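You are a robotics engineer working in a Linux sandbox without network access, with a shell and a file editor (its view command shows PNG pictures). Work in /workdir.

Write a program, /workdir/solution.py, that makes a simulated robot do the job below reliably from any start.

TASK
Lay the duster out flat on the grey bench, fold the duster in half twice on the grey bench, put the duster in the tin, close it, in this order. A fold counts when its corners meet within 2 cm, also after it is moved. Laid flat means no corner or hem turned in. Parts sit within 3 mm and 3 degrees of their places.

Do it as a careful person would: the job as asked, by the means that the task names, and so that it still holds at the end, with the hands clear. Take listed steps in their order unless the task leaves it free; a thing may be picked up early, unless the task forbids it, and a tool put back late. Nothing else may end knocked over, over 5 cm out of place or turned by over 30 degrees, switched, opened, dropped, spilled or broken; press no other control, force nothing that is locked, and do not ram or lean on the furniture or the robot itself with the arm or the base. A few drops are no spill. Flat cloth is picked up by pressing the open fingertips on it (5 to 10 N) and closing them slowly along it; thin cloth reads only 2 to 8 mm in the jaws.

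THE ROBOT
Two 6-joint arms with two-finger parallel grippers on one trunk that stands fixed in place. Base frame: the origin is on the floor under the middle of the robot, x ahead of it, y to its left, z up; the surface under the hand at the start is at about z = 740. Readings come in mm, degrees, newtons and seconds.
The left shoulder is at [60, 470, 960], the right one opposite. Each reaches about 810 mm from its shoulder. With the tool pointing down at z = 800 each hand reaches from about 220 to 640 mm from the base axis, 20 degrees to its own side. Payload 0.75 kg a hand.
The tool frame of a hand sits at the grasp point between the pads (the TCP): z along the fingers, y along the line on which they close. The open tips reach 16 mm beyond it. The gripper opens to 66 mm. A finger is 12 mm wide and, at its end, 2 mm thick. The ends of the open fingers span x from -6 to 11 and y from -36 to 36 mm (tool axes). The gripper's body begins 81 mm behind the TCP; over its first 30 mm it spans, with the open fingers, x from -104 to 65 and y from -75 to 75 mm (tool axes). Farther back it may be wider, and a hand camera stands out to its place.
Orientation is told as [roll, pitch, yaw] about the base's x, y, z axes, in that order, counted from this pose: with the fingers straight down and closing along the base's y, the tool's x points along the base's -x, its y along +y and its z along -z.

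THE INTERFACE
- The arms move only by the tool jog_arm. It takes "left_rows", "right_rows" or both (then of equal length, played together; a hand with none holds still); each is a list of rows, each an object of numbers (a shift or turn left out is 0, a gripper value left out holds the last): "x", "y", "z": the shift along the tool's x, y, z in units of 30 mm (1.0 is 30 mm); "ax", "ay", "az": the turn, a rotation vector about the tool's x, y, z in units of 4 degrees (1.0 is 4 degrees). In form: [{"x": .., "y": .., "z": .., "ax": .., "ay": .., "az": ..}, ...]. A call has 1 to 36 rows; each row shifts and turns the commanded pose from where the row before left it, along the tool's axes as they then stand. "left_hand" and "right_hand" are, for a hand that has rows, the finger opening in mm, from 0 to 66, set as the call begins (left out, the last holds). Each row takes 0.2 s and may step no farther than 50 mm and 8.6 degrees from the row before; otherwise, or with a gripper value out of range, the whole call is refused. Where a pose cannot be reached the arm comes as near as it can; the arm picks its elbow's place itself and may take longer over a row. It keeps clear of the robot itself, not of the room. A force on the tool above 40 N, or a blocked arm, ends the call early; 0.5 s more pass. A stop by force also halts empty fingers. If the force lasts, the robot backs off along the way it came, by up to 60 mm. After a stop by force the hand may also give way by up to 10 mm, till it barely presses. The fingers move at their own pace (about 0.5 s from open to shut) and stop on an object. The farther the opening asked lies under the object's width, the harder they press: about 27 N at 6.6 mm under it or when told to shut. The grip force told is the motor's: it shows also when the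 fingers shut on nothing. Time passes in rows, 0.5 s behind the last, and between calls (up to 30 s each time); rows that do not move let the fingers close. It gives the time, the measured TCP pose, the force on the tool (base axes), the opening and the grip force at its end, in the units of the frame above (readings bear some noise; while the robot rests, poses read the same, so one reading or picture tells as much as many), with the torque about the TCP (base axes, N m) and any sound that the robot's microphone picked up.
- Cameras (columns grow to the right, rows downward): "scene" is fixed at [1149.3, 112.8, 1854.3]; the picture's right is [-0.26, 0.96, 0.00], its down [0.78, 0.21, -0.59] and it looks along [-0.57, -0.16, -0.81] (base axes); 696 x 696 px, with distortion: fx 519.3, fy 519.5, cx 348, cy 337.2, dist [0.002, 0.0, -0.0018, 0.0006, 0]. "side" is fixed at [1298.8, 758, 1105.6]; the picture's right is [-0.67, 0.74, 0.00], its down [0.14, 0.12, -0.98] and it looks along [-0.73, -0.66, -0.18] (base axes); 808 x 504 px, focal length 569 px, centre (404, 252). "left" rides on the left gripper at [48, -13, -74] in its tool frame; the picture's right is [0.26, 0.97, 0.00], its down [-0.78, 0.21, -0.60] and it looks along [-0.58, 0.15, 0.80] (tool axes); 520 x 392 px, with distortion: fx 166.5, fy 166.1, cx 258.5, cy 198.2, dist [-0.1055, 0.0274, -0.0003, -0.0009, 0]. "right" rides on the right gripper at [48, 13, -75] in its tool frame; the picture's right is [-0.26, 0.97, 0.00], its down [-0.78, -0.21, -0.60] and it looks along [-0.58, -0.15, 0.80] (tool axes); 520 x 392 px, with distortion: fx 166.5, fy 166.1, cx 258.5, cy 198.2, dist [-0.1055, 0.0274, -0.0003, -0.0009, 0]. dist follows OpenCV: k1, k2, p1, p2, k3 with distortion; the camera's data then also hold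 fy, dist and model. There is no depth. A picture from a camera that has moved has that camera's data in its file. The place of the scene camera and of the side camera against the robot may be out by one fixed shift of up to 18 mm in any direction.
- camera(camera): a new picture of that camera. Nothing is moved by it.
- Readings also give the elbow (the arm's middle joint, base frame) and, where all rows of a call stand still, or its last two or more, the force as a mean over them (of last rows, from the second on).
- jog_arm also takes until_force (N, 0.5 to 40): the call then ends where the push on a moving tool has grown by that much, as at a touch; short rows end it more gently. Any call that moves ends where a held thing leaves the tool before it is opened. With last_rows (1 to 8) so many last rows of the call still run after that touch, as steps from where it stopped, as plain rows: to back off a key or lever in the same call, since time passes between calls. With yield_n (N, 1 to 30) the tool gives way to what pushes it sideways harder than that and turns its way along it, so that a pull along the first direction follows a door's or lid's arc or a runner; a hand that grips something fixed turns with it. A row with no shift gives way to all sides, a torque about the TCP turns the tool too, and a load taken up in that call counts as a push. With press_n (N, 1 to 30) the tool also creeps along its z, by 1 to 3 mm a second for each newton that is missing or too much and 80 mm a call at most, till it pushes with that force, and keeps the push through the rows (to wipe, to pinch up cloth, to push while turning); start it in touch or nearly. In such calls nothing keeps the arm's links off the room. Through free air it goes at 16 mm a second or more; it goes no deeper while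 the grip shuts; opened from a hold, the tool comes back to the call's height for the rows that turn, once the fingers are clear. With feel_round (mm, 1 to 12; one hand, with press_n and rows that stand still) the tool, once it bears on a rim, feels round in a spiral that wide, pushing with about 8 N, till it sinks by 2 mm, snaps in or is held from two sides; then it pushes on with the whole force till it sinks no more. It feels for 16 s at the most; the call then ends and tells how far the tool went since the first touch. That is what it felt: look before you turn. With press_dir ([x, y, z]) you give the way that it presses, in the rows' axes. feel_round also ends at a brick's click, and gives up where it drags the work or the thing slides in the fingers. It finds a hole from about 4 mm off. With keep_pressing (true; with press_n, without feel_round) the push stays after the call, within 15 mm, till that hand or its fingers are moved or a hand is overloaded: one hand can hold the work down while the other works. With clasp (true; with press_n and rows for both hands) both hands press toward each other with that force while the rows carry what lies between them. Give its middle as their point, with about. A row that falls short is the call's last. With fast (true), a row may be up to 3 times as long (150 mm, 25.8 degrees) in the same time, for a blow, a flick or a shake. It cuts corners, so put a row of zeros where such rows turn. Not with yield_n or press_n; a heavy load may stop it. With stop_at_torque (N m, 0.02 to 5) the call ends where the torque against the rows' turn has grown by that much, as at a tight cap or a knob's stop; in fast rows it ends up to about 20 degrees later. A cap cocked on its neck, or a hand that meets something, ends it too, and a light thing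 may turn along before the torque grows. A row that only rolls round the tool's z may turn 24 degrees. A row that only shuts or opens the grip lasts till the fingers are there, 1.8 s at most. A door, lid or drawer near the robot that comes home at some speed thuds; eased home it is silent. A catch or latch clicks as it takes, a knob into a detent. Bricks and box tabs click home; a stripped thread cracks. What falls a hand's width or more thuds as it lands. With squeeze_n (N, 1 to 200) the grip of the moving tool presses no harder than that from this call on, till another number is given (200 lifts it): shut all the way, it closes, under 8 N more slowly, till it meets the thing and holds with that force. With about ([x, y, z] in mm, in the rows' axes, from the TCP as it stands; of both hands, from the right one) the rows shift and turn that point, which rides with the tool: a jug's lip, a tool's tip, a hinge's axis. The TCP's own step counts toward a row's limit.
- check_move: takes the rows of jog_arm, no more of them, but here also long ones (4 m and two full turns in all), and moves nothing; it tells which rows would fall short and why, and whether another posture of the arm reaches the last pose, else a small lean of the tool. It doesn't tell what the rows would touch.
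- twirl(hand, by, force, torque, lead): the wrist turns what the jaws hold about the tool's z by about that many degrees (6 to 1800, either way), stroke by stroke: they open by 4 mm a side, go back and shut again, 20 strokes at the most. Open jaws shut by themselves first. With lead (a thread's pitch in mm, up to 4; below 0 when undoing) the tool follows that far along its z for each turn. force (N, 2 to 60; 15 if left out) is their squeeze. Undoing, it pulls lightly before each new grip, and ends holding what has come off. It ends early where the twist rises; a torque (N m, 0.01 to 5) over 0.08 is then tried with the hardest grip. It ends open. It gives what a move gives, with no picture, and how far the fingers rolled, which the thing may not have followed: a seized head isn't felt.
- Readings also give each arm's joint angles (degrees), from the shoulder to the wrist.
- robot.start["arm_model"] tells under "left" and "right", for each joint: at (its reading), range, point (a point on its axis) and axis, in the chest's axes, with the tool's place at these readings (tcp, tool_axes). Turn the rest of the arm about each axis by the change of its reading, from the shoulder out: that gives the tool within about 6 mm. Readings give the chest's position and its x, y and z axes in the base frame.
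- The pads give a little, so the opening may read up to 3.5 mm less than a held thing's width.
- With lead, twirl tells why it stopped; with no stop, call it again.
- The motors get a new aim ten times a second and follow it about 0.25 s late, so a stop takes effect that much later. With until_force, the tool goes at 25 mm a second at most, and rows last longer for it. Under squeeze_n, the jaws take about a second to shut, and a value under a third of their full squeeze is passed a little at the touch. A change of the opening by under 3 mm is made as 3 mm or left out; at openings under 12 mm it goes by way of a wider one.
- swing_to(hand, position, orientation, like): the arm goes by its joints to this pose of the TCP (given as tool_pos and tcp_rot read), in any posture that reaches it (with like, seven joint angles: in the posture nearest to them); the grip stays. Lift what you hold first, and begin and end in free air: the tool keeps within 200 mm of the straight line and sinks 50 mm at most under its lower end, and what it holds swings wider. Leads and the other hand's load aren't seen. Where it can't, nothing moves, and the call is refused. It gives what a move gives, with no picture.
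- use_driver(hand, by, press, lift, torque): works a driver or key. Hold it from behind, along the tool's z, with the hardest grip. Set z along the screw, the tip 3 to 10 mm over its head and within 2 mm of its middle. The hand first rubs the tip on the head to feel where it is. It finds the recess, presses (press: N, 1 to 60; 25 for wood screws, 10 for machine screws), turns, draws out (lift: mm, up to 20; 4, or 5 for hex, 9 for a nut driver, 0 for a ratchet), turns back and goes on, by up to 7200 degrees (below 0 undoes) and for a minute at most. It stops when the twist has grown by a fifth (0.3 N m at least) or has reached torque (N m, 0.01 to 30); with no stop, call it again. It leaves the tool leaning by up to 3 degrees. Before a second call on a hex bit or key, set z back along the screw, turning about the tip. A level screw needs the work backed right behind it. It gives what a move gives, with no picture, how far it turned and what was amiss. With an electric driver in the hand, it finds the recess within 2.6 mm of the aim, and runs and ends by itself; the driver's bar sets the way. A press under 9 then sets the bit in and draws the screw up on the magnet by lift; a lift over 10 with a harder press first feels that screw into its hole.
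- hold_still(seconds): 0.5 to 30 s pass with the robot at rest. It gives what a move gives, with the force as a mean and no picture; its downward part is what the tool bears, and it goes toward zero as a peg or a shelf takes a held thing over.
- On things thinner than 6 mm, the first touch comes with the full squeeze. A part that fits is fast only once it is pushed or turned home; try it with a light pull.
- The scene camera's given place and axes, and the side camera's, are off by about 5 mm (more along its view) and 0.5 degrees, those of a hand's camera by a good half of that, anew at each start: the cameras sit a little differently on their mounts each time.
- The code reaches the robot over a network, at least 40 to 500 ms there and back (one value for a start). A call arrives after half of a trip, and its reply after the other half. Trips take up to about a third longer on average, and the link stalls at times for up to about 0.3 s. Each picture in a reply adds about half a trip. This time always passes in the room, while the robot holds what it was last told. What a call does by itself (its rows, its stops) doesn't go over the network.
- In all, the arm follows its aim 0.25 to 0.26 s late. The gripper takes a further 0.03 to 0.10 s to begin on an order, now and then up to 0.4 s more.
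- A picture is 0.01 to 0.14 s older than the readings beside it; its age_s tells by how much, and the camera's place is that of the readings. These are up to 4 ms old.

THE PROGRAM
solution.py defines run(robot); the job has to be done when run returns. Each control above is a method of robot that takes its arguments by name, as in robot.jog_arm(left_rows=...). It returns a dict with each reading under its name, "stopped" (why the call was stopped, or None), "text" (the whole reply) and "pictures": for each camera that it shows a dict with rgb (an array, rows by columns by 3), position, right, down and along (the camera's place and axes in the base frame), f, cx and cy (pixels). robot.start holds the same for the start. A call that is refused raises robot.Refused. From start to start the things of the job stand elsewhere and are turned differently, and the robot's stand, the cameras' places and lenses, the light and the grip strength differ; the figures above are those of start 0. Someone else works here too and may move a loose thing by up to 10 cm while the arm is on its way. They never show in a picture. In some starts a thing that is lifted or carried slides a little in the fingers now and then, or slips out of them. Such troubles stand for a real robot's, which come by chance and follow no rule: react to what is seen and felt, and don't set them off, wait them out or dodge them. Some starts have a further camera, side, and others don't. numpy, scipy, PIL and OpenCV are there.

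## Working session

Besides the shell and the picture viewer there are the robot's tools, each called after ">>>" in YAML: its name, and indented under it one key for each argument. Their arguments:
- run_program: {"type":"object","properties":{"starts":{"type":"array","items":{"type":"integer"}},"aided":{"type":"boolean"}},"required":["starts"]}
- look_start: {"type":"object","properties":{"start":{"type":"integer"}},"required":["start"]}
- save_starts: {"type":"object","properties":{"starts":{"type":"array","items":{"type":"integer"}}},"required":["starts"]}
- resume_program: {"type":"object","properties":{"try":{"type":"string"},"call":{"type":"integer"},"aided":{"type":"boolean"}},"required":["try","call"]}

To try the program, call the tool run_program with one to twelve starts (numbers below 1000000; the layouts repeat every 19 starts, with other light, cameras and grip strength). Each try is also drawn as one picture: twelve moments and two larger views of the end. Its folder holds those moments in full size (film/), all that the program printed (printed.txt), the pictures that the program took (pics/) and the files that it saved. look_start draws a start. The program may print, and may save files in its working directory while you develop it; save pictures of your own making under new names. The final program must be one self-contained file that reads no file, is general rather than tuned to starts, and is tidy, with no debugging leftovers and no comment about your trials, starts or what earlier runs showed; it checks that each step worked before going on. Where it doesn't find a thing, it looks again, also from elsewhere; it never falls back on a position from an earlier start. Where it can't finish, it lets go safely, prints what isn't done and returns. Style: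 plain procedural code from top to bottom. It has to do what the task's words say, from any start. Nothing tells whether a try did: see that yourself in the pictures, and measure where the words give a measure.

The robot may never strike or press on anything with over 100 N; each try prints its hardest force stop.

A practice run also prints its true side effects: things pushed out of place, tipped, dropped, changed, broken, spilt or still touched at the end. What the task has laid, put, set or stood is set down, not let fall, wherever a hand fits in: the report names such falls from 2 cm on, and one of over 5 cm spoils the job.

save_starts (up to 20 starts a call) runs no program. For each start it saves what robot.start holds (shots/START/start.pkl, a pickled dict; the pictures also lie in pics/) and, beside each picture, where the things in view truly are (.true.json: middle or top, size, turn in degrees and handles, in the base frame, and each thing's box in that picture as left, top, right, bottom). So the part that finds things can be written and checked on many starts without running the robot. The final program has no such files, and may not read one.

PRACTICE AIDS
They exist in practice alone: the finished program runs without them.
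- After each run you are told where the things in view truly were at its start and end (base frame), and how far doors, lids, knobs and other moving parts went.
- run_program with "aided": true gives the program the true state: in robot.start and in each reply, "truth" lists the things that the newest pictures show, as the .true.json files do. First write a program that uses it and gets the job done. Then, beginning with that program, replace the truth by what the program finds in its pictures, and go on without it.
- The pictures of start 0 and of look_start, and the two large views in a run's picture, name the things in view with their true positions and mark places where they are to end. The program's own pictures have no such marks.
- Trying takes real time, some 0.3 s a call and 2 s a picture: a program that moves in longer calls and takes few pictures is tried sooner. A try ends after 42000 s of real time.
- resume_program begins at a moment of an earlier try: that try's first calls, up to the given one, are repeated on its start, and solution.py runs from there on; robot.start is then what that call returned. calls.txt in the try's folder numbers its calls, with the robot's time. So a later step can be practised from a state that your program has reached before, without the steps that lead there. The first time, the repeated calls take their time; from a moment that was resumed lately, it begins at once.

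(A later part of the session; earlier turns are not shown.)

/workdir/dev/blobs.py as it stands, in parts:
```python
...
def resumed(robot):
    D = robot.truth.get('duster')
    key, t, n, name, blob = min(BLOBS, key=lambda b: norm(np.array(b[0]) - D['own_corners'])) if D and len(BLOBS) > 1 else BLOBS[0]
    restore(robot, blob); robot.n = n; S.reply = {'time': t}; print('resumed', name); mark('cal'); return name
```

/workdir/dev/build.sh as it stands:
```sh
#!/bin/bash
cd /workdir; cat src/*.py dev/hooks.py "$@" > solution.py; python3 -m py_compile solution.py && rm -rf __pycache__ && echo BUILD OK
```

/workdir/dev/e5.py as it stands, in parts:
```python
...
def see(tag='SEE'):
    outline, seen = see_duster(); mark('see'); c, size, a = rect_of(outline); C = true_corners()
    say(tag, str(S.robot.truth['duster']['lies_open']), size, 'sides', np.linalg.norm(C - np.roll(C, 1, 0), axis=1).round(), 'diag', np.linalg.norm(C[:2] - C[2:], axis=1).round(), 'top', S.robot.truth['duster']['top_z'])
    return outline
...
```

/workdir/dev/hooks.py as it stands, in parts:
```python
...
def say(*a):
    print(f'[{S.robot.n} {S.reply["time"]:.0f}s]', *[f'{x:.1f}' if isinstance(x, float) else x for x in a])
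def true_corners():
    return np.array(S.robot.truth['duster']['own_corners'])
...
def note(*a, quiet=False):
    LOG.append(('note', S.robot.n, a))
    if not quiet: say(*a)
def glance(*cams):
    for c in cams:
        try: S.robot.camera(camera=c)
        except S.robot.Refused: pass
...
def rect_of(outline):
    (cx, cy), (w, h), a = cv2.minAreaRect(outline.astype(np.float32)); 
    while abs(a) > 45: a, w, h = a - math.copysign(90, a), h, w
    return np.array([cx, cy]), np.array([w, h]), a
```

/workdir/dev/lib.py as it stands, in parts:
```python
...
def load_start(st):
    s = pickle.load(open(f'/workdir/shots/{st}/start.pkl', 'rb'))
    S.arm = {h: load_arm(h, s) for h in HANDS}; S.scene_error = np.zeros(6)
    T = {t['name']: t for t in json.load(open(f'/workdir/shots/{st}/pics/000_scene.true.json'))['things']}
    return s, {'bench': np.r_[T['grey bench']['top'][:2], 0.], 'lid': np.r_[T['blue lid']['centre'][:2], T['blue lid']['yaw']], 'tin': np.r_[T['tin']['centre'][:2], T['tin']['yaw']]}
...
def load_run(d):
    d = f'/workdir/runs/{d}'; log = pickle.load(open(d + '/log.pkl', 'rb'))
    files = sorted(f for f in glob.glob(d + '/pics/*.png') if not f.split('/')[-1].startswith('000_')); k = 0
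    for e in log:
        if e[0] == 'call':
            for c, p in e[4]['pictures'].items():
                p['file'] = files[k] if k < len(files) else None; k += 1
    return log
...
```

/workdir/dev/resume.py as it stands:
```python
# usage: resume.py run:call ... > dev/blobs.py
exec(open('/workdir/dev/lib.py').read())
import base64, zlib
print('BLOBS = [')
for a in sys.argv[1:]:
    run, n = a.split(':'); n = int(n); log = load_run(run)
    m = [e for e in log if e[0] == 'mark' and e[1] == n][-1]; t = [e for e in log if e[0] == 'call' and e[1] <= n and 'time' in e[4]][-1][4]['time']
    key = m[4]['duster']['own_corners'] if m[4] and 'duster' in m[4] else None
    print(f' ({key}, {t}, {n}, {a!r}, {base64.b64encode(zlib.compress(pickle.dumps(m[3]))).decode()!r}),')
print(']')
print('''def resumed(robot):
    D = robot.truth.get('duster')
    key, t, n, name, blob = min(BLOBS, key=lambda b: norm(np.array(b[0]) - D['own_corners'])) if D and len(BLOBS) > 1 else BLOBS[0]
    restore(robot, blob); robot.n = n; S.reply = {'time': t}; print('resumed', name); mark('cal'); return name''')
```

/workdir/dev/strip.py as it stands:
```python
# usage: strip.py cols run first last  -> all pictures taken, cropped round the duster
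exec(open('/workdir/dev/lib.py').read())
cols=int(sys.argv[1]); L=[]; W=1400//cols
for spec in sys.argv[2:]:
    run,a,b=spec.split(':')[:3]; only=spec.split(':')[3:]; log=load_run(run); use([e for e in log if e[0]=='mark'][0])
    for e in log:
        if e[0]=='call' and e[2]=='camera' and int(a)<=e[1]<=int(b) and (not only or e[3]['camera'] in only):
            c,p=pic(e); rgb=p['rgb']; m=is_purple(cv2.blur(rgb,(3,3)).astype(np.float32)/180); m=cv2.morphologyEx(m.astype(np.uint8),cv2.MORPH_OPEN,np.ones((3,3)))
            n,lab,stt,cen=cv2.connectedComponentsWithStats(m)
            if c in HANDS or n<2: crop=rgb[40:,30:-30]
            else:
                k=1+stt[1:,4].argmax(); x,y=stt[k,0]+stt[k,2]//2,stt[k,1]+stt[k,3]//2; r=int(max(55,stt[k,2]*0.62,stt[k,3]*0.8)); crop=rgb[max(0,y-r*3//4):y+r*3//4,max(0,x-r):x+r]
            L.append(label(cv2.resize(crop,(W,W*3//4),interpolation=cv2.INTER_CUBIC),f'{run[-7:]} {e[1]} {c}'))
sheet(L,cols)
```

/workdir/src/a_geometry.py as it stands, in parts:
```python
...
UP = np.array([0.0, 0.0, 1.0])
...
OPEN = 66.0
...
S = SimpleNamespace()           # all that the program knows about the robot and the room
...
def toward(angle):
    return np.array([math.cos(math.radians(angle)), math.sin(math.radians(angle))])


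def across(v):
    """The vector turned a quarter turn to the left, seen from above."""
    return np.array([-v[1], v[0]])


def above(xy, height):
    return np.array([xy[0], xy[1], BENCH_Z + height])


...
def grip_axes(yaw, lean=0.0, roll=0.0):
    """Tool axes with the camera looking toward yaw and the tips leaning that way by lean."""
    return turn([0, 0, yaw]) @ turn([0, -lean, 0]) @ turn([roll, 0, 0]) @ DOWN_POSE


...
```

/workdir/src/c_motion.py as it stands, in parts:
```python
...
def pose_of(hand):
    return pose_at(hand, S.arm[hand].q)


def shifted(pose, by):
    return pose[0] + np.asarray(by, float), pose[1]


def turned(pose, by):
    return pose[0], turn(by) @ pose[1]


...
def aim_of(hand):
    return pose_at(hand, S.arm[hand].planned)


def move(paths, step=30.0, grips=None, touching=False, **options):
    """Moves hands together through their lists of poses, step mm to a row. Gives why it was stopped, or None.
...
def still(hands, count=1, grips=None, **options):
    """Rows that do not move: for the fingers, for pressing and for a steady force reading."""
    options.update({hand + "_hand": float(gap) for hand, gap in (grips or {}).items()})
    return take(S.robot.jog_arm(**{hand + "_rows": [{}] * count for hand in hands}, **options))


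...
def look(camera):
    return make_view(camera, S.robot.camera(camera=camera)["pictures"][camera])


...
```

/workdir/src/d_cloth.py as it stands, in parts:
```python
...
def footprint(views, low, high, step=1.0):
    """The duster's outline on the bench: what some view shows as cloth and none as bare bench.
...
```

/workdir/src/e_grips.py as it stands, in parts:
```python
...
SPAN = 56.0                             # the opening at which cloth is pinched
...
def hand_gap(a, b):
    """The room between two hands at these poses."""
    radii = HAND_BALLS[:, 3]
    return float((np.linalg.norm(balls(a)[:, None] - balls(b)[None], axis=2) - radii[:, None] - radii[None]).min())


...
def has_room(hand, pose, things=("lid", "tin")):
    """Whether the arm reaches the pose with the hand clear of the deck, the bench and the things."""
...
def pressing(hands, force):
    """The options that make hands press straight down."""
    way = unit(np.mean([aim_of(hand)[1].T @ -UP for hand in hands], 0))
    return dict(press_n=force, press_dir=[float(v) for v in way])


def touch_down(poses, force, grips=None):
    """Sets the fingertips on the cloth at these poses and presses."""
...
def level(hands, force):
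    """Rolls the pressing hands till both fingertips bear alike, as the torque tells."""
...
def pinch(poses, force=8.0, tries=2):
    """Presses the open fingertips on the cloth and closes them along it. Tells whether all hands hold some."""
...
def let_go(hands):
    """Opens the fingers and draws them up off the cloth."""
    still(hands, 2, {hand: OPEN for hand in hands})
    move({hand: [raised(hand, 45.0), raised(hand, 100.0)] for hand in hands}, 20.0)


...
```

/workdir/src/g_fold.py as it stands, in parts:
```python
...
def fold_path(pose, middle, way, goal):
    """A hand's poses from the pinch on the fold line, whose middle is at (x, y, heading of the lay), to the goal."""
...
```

View /workdir/pics/m.png

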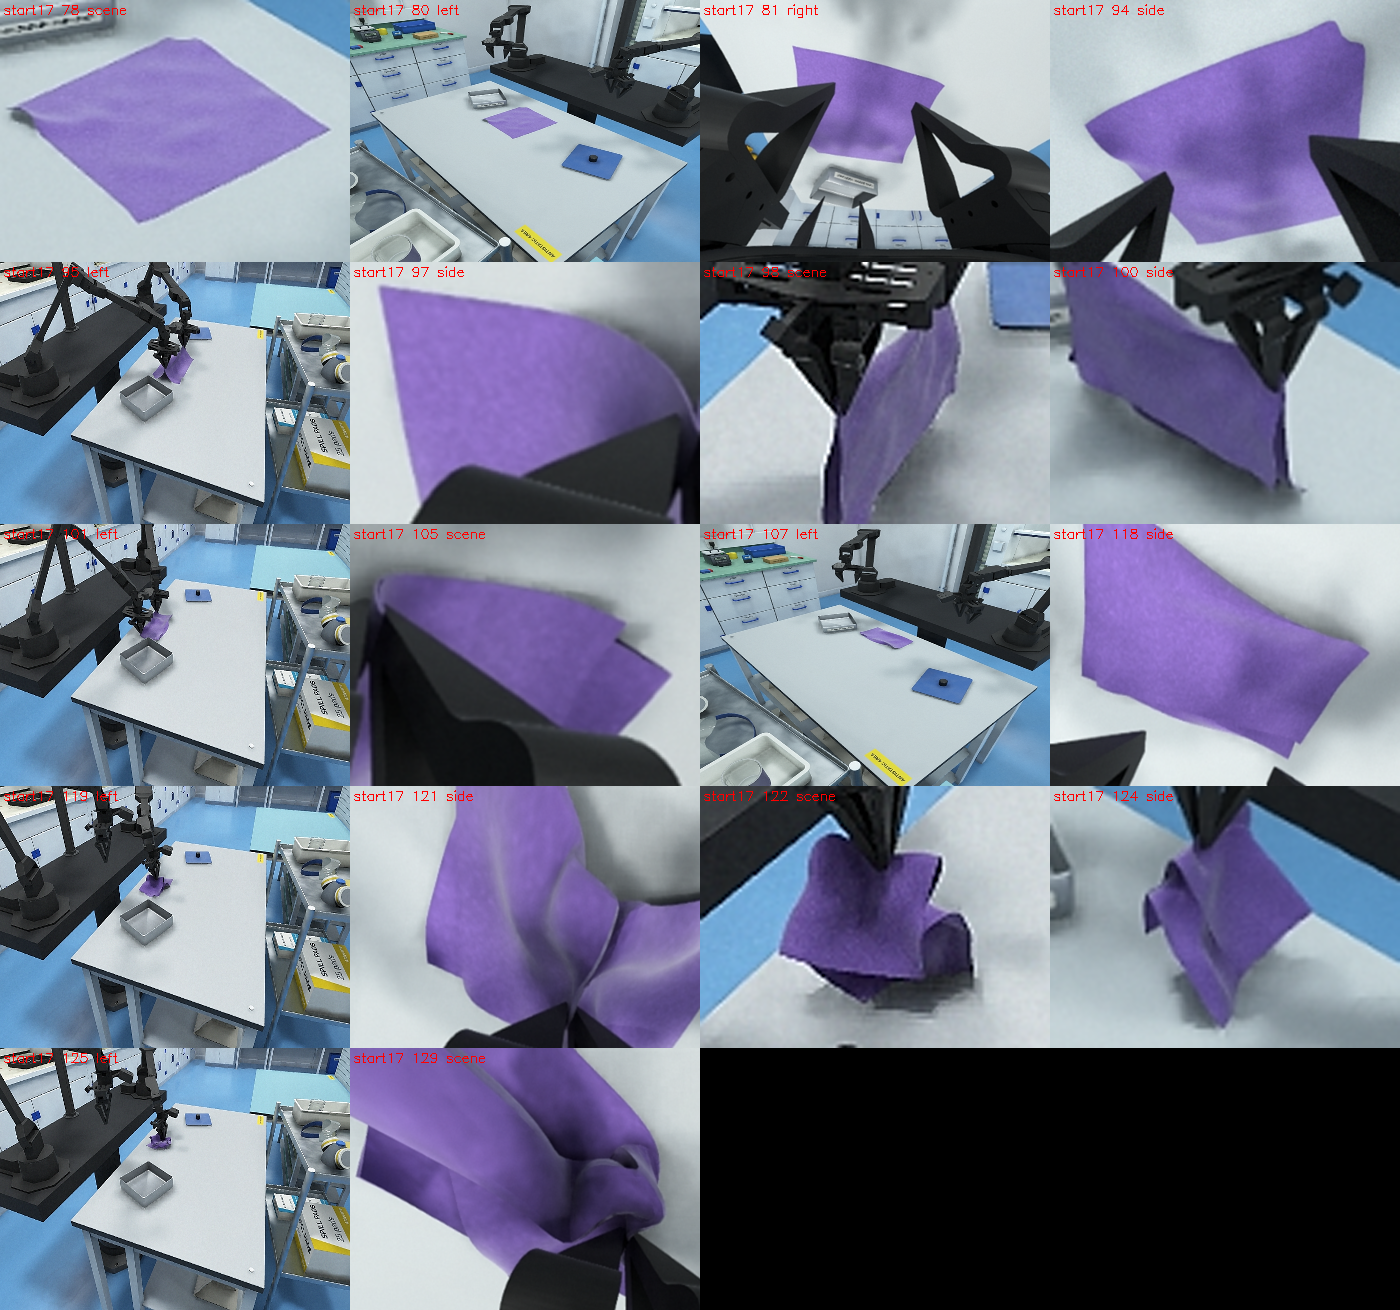

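```bash
cd /workdir; head -3 runs/011_start17/calls.txt; sed -n '76,82p;104,107p' runs/011_start17/calls.txt; python3 - <<'E'
s=open('/workdir/dev/lib.py').read()
s=s.replace("""if not f.split('/')[-1].startswith('000_')); k = 0
""","""if not f.split('/')[-1].startswith('000_'))
    k = len(files) - sum(len(e[4]['pictures']) for e in log if e[0] == 'call')
""")
open('/workdir/dev/lib.py','w').write(s)
exec(s)
load_start(17); 
for apart in (70,80,95):
    for la,lb in ((-90,90),(90,-90),(-90,-90)):
        for lean in range(0,50,2):
            a=(above((400,apart/2),0),grip_axes(la,lean*(1 if la<0 else -1))); b=(above((400,-apart/2),0),grip_axes(lb,lean*(1 if lb>0 else -1)))
            if hand_gap(a,b)>10: print(apart,la,lb,lean); break
E
python3 dev/resume.py 011_start17:105 > dev/blobs.py
cat > dev/e6.py <<'E'
def corners(tag): say(tag, true_corners().ravel())
def body(robot):
    resumed(robot); c, size, a = rect_of(see('F1')); h = 'right'; u = toward(a)
    mid = np.r_[c, a - 90]; goal = np.array([c[0], -70., -90.])
    pose = above(c, 0), grip_axes(a)
    move({h: shifted(pose, 130 * UP)}, 40.0, {h: OPEN}); c2, size, a2 = rect_of(footprint([look(h)], c - 200, c + 200)[0]); say(c2 - c, size); pose = shifted(pose, np.r_[c2 - c, 0])
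    at = lambda d: shifted(pose, np.r_[u * (d - size[0] / 2), 0])
    pinch({h: at(14)}, 9.0); move({h: shifted(at(14), 30 * UP)}, 10.0); glance('side', h); corners('edge')
    move({h: shifted(at(14), 4 * UP)}, 10.0); still([h], 2, {h: SPAN}); move({h: [shifted(at(14), 45 * UP), shifted(at(62), 45 * UP)]}, 15.0); glance('side', h); corners('open')
    pinch({h: at(62)}, 9.0); glance('side', h)
    path = fold_path(at(62), mid, 0, goal)
    move({h: path[:1]}, 12.0); glance('side', h); corners('up50')
    move({h: path[1:3]}, 14.0); glance('side', 'scene'); corners('hang')
    move({h: path[3:]}, 14.0); let_go([h]); glance(h); see('F2'); corners('')
E
dev/build.sh dev/blobs.py dev/e5.py dev/e6.py
```

```text
1 2.3 s jog_arm
2 2.4 s camera
3 2.6 s camera
76 105.2 s jog_arm
77 105.3 s camera
78 105.4 s camera
79 108.7 s jog_arm
80 108.8 s camera
81 109.0 s camera
82 111.1 s jog_arm
104 137.0 s jog_arm
105 137.1 s camera
106 140.1 s jog_arm
107 140.2 s camera
70 -90 90 34
70 90 -90 22
70 -90 -90 26
80 -90 90 32
80 90 -90 18
80 -90 -90 24
95 -90 90 30
95 90 -90 14
95 -90 -90 20
BUILD OK
```

>>> resume_program:
  try: "011_start17"
  call: 105
  aided: true

```text
start 17: the program ran to its end; ended at 173 s after 33 calls; force stops 0; side effects: lens cloth is still touched; picture: runs/013_start17/film.png
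truly, at the start (base frame, mm): duster middle [425.0, 25.0, 755.0], its own corners [[331.0, 84.0, 743.0], [420.0, 42.0, 741.0], [519.0, -79.0, 741.0], [515.0, 62.0, 741.0]], 35% lying open; grey bench top [580.0, 60.0, 740.0], turned -90.0 degrees; box top [430.0, -285.0, 744.0], turned 156.0 degrees; tin middle [430.0, -285.0, 762.0], turned 156.0 degrees; blue lid middle [524.0, 327.0, 757.0], turned -71.0 degrees
truly, at the end (base frame, mm): duster middle [347.0, -3.0, 760.0], its own corners [[409.0, 106.0, 741.0], [354.0, -118.0, 756.0], [419.0, -53.0, 761.0], [384.0, 76.0, 743.0]], 41% lying open; grey bench top [580.0, 60.0, 740.0], turned -90.0 degrees; box top [430.0, -285.0, 744.0], turned 156.0 degrees; tin middle [430.0, -285.0, 762.0], turned 156.0 degrees; blue lid middle [478.0, 427.0, 757.0], turned -71.0 degrees
resumed 011_start17:105
[106 137s] F1 0.51 [128.6 252.3] sides [ 11. 239.  17. 235.] diag [227. 247.] top 761.0
[108 140s] [2.7 4.5] [125.4 250.5]
[116 152s] pinch [('r', 1.9, 16.0)]
[119 153s] edge [ 399.  121.  741.  403. -115.  756.  419.  -49.  742.  360.  104.  742.]
[124 158s] open [ 405.  122.  741.  404. -116.  756.  423.  -53.  741.  366.  113.  742.]
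[133 171s] pinch [('r', 2.0, 21.3)]
[138 173s] up50 [ 409.  106.  741.  354. -118.  756.  419.  -53.  761.  384.   76.  743.]
Traceback (most recent call last):
  File "solution.py", line 1166, in dev_run
    body(spy)
    ~~~~^^^^^
  File "solution.py", line 1259, in body
    move({h: path[1:3]}, 14.0); glance('side', 'scene'); corners('hang')
    ~~~~^^^^^^^^^^^^^^^^^^^^^^
  File "solution.py", line 536, in move
    tracks[hand] += joint_leg(hand, tracks[hand][-1], leg[1], count)
                    ~~~~~~~~~^^^^^^^^^^^^^^^^^^^^^^^^^^^^^^^^^^^^^^^
  File "solution.py", line 500, in joint_leg
    raise Trouble(f"the {hand} hand cannot reach {np.round(goal[0])}")
<run_path>.Trouble: the right hand cannot reach [357.  69. 852.]

wall 281
```

```bash
cd /workdir; python3 dev/strip.py 4 $(ls runs | tail -1):100:200
```

```text
(no output)
```

View /workdir/pics/m.png

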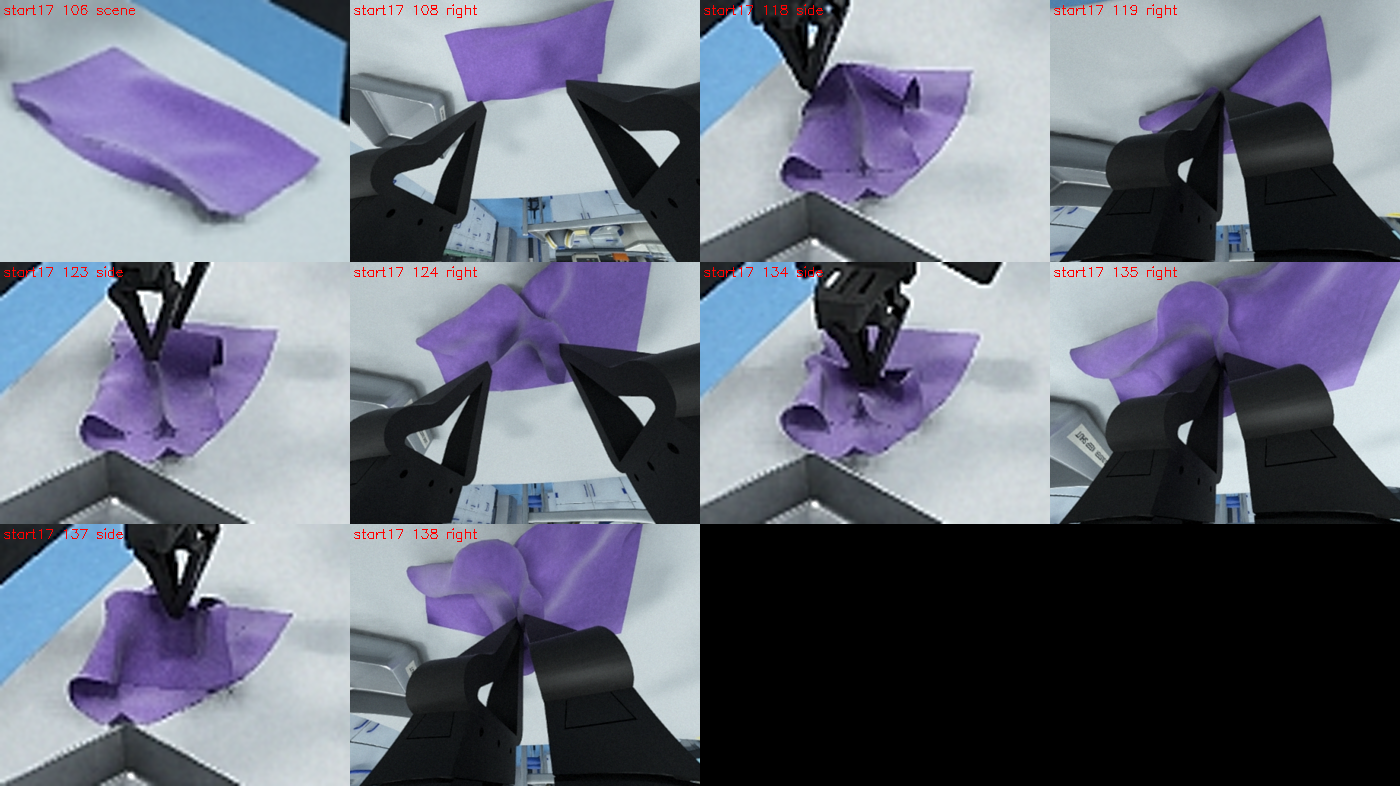

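```bash
cd /workdir; cat >> src/e_grips.py <<'E'


def scoop(poses, inward, force=9.0):
    """Grips all layers at an edge: the inner fingertip pins them while the outer one sweeps the edge up against it.
    The poses straddle the edge. Tells whether all hands hold cloth."""
    touch_down(poses, force, {hand: SPAN for hand in poses})
    level(poses, force)
    for before, gap in ((SPAN, 42.0), (42.0, 28.0), (28.0, 14.0)):
        step = np.r_[inward * (before - gap) / 2, 0.0]
        move({hand: shifted(aim_of(hand), step) for hand in poses}, 30.0, {hand: gap for hand in poses},
             touching=True, **pressing(poses, force))
        note("scoop", *[(hand[0], S.arm[hand].gap, S.reply[hand + "_grip_force"], pose_of(hand)[0] - poses[hand][0]) for hand in poses])
        glance(*poses)
    step = np.r_[inward * 5.0, 0.0]
    move({hand: shifted(aim_of(hand), step) for hand in poses}, 30.0, {hand: 0.0 for hand in poses},
         touching=True, **pressing(poses, force))
    move({hand: shifted(pose, np.r_[inward * (SPAN / 2 + 3), 14.0]) for hand, pose in poses.items()}, 5.0, {hand: 0.0 for hand in poses})
    note("scooped", [(hand[0], S.arm[hand].gap, S.reply[hand + "_grip_force"]) for hand in poses])
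    return all(map(holds, poses))
E
cat > dev/e7.py <<'E'
def corners(tag): say(tag, true_corners().ravel())
def body(robot):
    resumed(robot); c, size, a = rect_of(see('F1')); h = 'right'; u = toward(a); v = across(u)
    p = c + u * 12 + v * (size[1] / 2 - 22); pose = above(p, 0), grip_axes(a, 24); assert has_room(h, pose)
    move({h: shifted(pose, 90 * UP)}, 40.0, {h: OPEN}); o = footprint([look(h)], c - 200, c + 200)[0]
    band = o[abs((o - p) @ u) < 8]; hi, lo = ((band - p) @ v).max(), ((band - p) @ v).min(); say(hi, lo)
    pose = shifted(pose, np.r_[v * (hi - 22), 0])
    scoop({h: pose}, -v); glance('side', h); corners('got')
    start = shifted(pose, np.r_[-v * 28, 0]); R = 122 - 50
    def at(s, z, roll): return turned(shifted(start, np.r_[-v * s, z]), np.r_[u * roll, 0])
    move({h: [at(25, 42, 0), at(R, 60, 0)]}, 10.0); glance('side', h); corners('top')
    move({h: [at(2 * R - 30, 42, 15), at(2 * R - 4, 14, 30)]}, 10.0); glance('side', h); corners('over')
    still([h], 2, {h: 40.}); glance('side', h); corners('open')
    move({h: [at(2 * R + 35, 26, 30), at(2 * R + 60, 80, 30)]}, 10.0); glance('side', h); see('F2'); corners('')
E
dev/build.sh dev/blobs.py dev/e5.py dev/e7.py
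```

```text
BUILD OK
```

>>> resume_program:
  try: "011_start17"
  call: 105
  aided: true

```text
start 17: the program ran to its end; ended at 137 s after 1 calls; force stops 0; side effects: none; picture: runs/014_start17/film.png
truly, at the start (base frame, mm): duster middle [425.0, 25.0, 755.0], its own corners [[331.0, 84.0, 743.0], [420.0, 42.0, 741.0], [519.0, -79.0, 741.0], [515.0, 62.0, 741.0]], 35% lying open; grey bench top [580.0, 60.0, 740.0], turned -90.0 degrees; box top [430.0, -285.0, 744.0], turned 156.0 degrees; tin middle [430.0, -285.0, 762.0], turned 156.0 degrees; blue lid middle [524.0, 327.0, 757.0], turned -71.0 degrees
truly, at the end (base frame, mm): duster middle [359.0, -7.0, 744.0], its own corners [[398.0, 108.0, 741.0], [408.0, -130.0, 753.0], [417.0, -118.0, 745.0], [393.0, 116.0, 747.0]], 51% lying open; grey bench top [580.0, 60.0, 740.0], turned -90.0 degrees; box top [430.0, -285.0, 744.0], turned 156.0 degrees; tin middle [430.0, -285.0, 762.0], turned 156.0 degrees; blue lid middle [478.0, 427.0, 757.0], turned -71.0 degrees
resumed 011_start17:105
[106 137s] F1 0.51 [129.2 252.3] sides [ 11. 239.  17. 235.] diag [227. 247.] top 761.0
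Traceback (most recent call last):
  File "solution.py", line 1185, in dev_run
    body(spy)
    ~~~~^^^^^
  File "solution.py", line 1269, in body
    p = c + u * 12 + v * (size[1] / 2 - 22); pose = above(p, 0), grip_axes(a, 24); assert has_room(h, pose)
                                                                                          ~~~~~~~~^^^^^^^^^
AssertionError

wall 2
```

```bash
cd /workdir; python3 dev/strip.py 4 $(ls runs | tail -1):107:200
```

```text
Traceback (most recent call last):
  File "/workdir/dev/strip.py", line 14, in <module>
    sheet(L,cols)
    ~~~~~^^^^^^^^
  File "<string>", line 13, in sheet
ValueError: max() iterable argument is empty
```

View /workdir/pics/m.png

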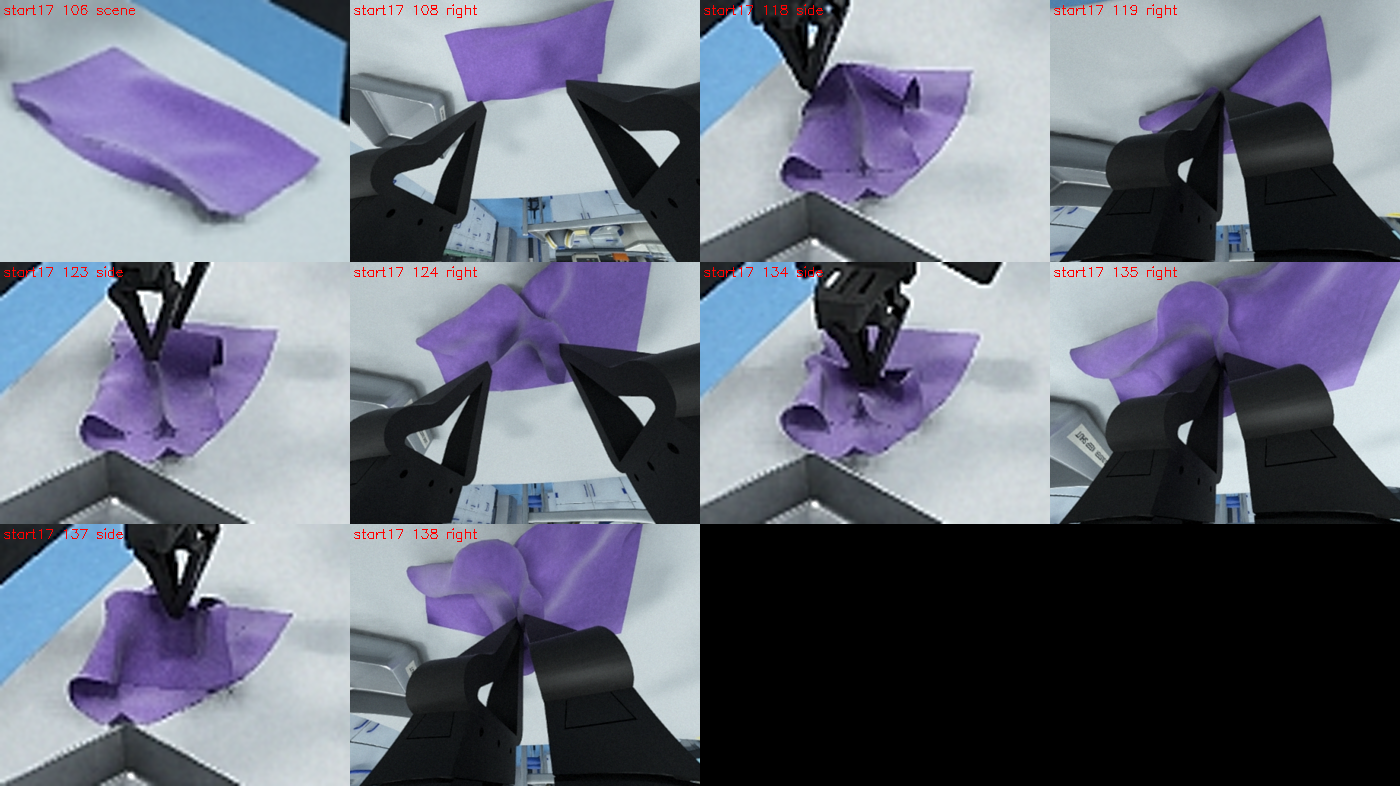

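```bash
cd /workdir && ls . src dev runs && wc -l src/* dev/*.py && cat dev/build.sh
```

```text
.:
dev
pics
runs
shots
solution.py
src
start0

dev:
base0.py
base1.py
blobs.py
build.sh
cal.pkl
cal0.py
cal1.py
cal2.pkl
cal2.py
cal2full.pkl
e1.py
e2.py
e3.py
e4.py
e5.py
e6.py
e7.py
geo0.py
hooks.py
lib.py
mont.py
resume.py
sees.py
strip.py
t1.py
t10.py
t11.py
t12.py
t13.py
t14.py
t15.py
t16.py
t17.py
t2.py
t3.py
t4.py
t5.py
t6.py
t7.py
t8.py
t9.py

runs:
002_start0
003_start3
004_start0
004_start14
004_start3
004_start8
005_start1
005_start12
005_start13
005_start16
005_start3
005_start5
005_start6
005_start7
006_start11
006_start13
006_start17
006_start2
006_start3
006_start6
006_start7
006_start8
007_start11
007_start13
007_start17
007_start2
007_start3
007_start6
007_start7
007_start8
008_start0
008_start1
008_start11
008_start12
008_start13
008_start16
008_start17
008_start2
008_start5
008_start6
008_start7
008_start8
009_start17
010_start13
011_start17
012_start13
013_start17
014_start17

src:
a_geometry.py
b_things.py
c_motion.py
d_cloth.py
e_grips.py
f_flatten.py
g_fold.py
h_lid.py
   239 src/a_geometry.py
   209 src/b_things.py
   166 src/c_motion.py
    79 src/d_cloth.py
   174 src/e_grips.py
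   156 src/f_flatten.py
    13 src/g_fold.py
   116 src/h_lid.py
    42 dev/base0.py
    27 dev/base1.py
     7 dev/blobs.py
    71 dev/cal0.py
    23 dev/cal1.py
    59 dev/cal2.py
    47 dev/e1.py
    45 dev/e2.py
    44 dev/e3.py
    29 dev/e4.py
    44 dev/e5.py
    14 dev/e6.py
    14 dev/e7.py
    22 dev/geo0.py
    62 dev/hooks.py
    42 dev/lib.py
    20 dev/mont.py
    14 dev/resume.py
    14 dev/sees.py
    14 dev/strip.py
     9 dev/t1.py
    13 dev/t10.py
    16 dev/t11.py
    14 dev/t12.py
     8 dev/t13.py
    18 dev/t14.py
    20 dev/t15.py
    20 dev/t16.py
    18 dev/t17.py
    22 dev/t2.py
    23 dev/t3.py
    18 dev/t4.py
    18 dev/t5.py
    27 dev/t6.py
    21 dev/t7.py
    14 dev/t8.py
     4 dev/t9.py
  2089 total
#!/bin/bash
cd /workdir; cat src/*.py dev/hooks.py "$@" > solution.py; python3 -m py_compile solution.py && rm -rf __pycache__ && echo BUILD OK
```

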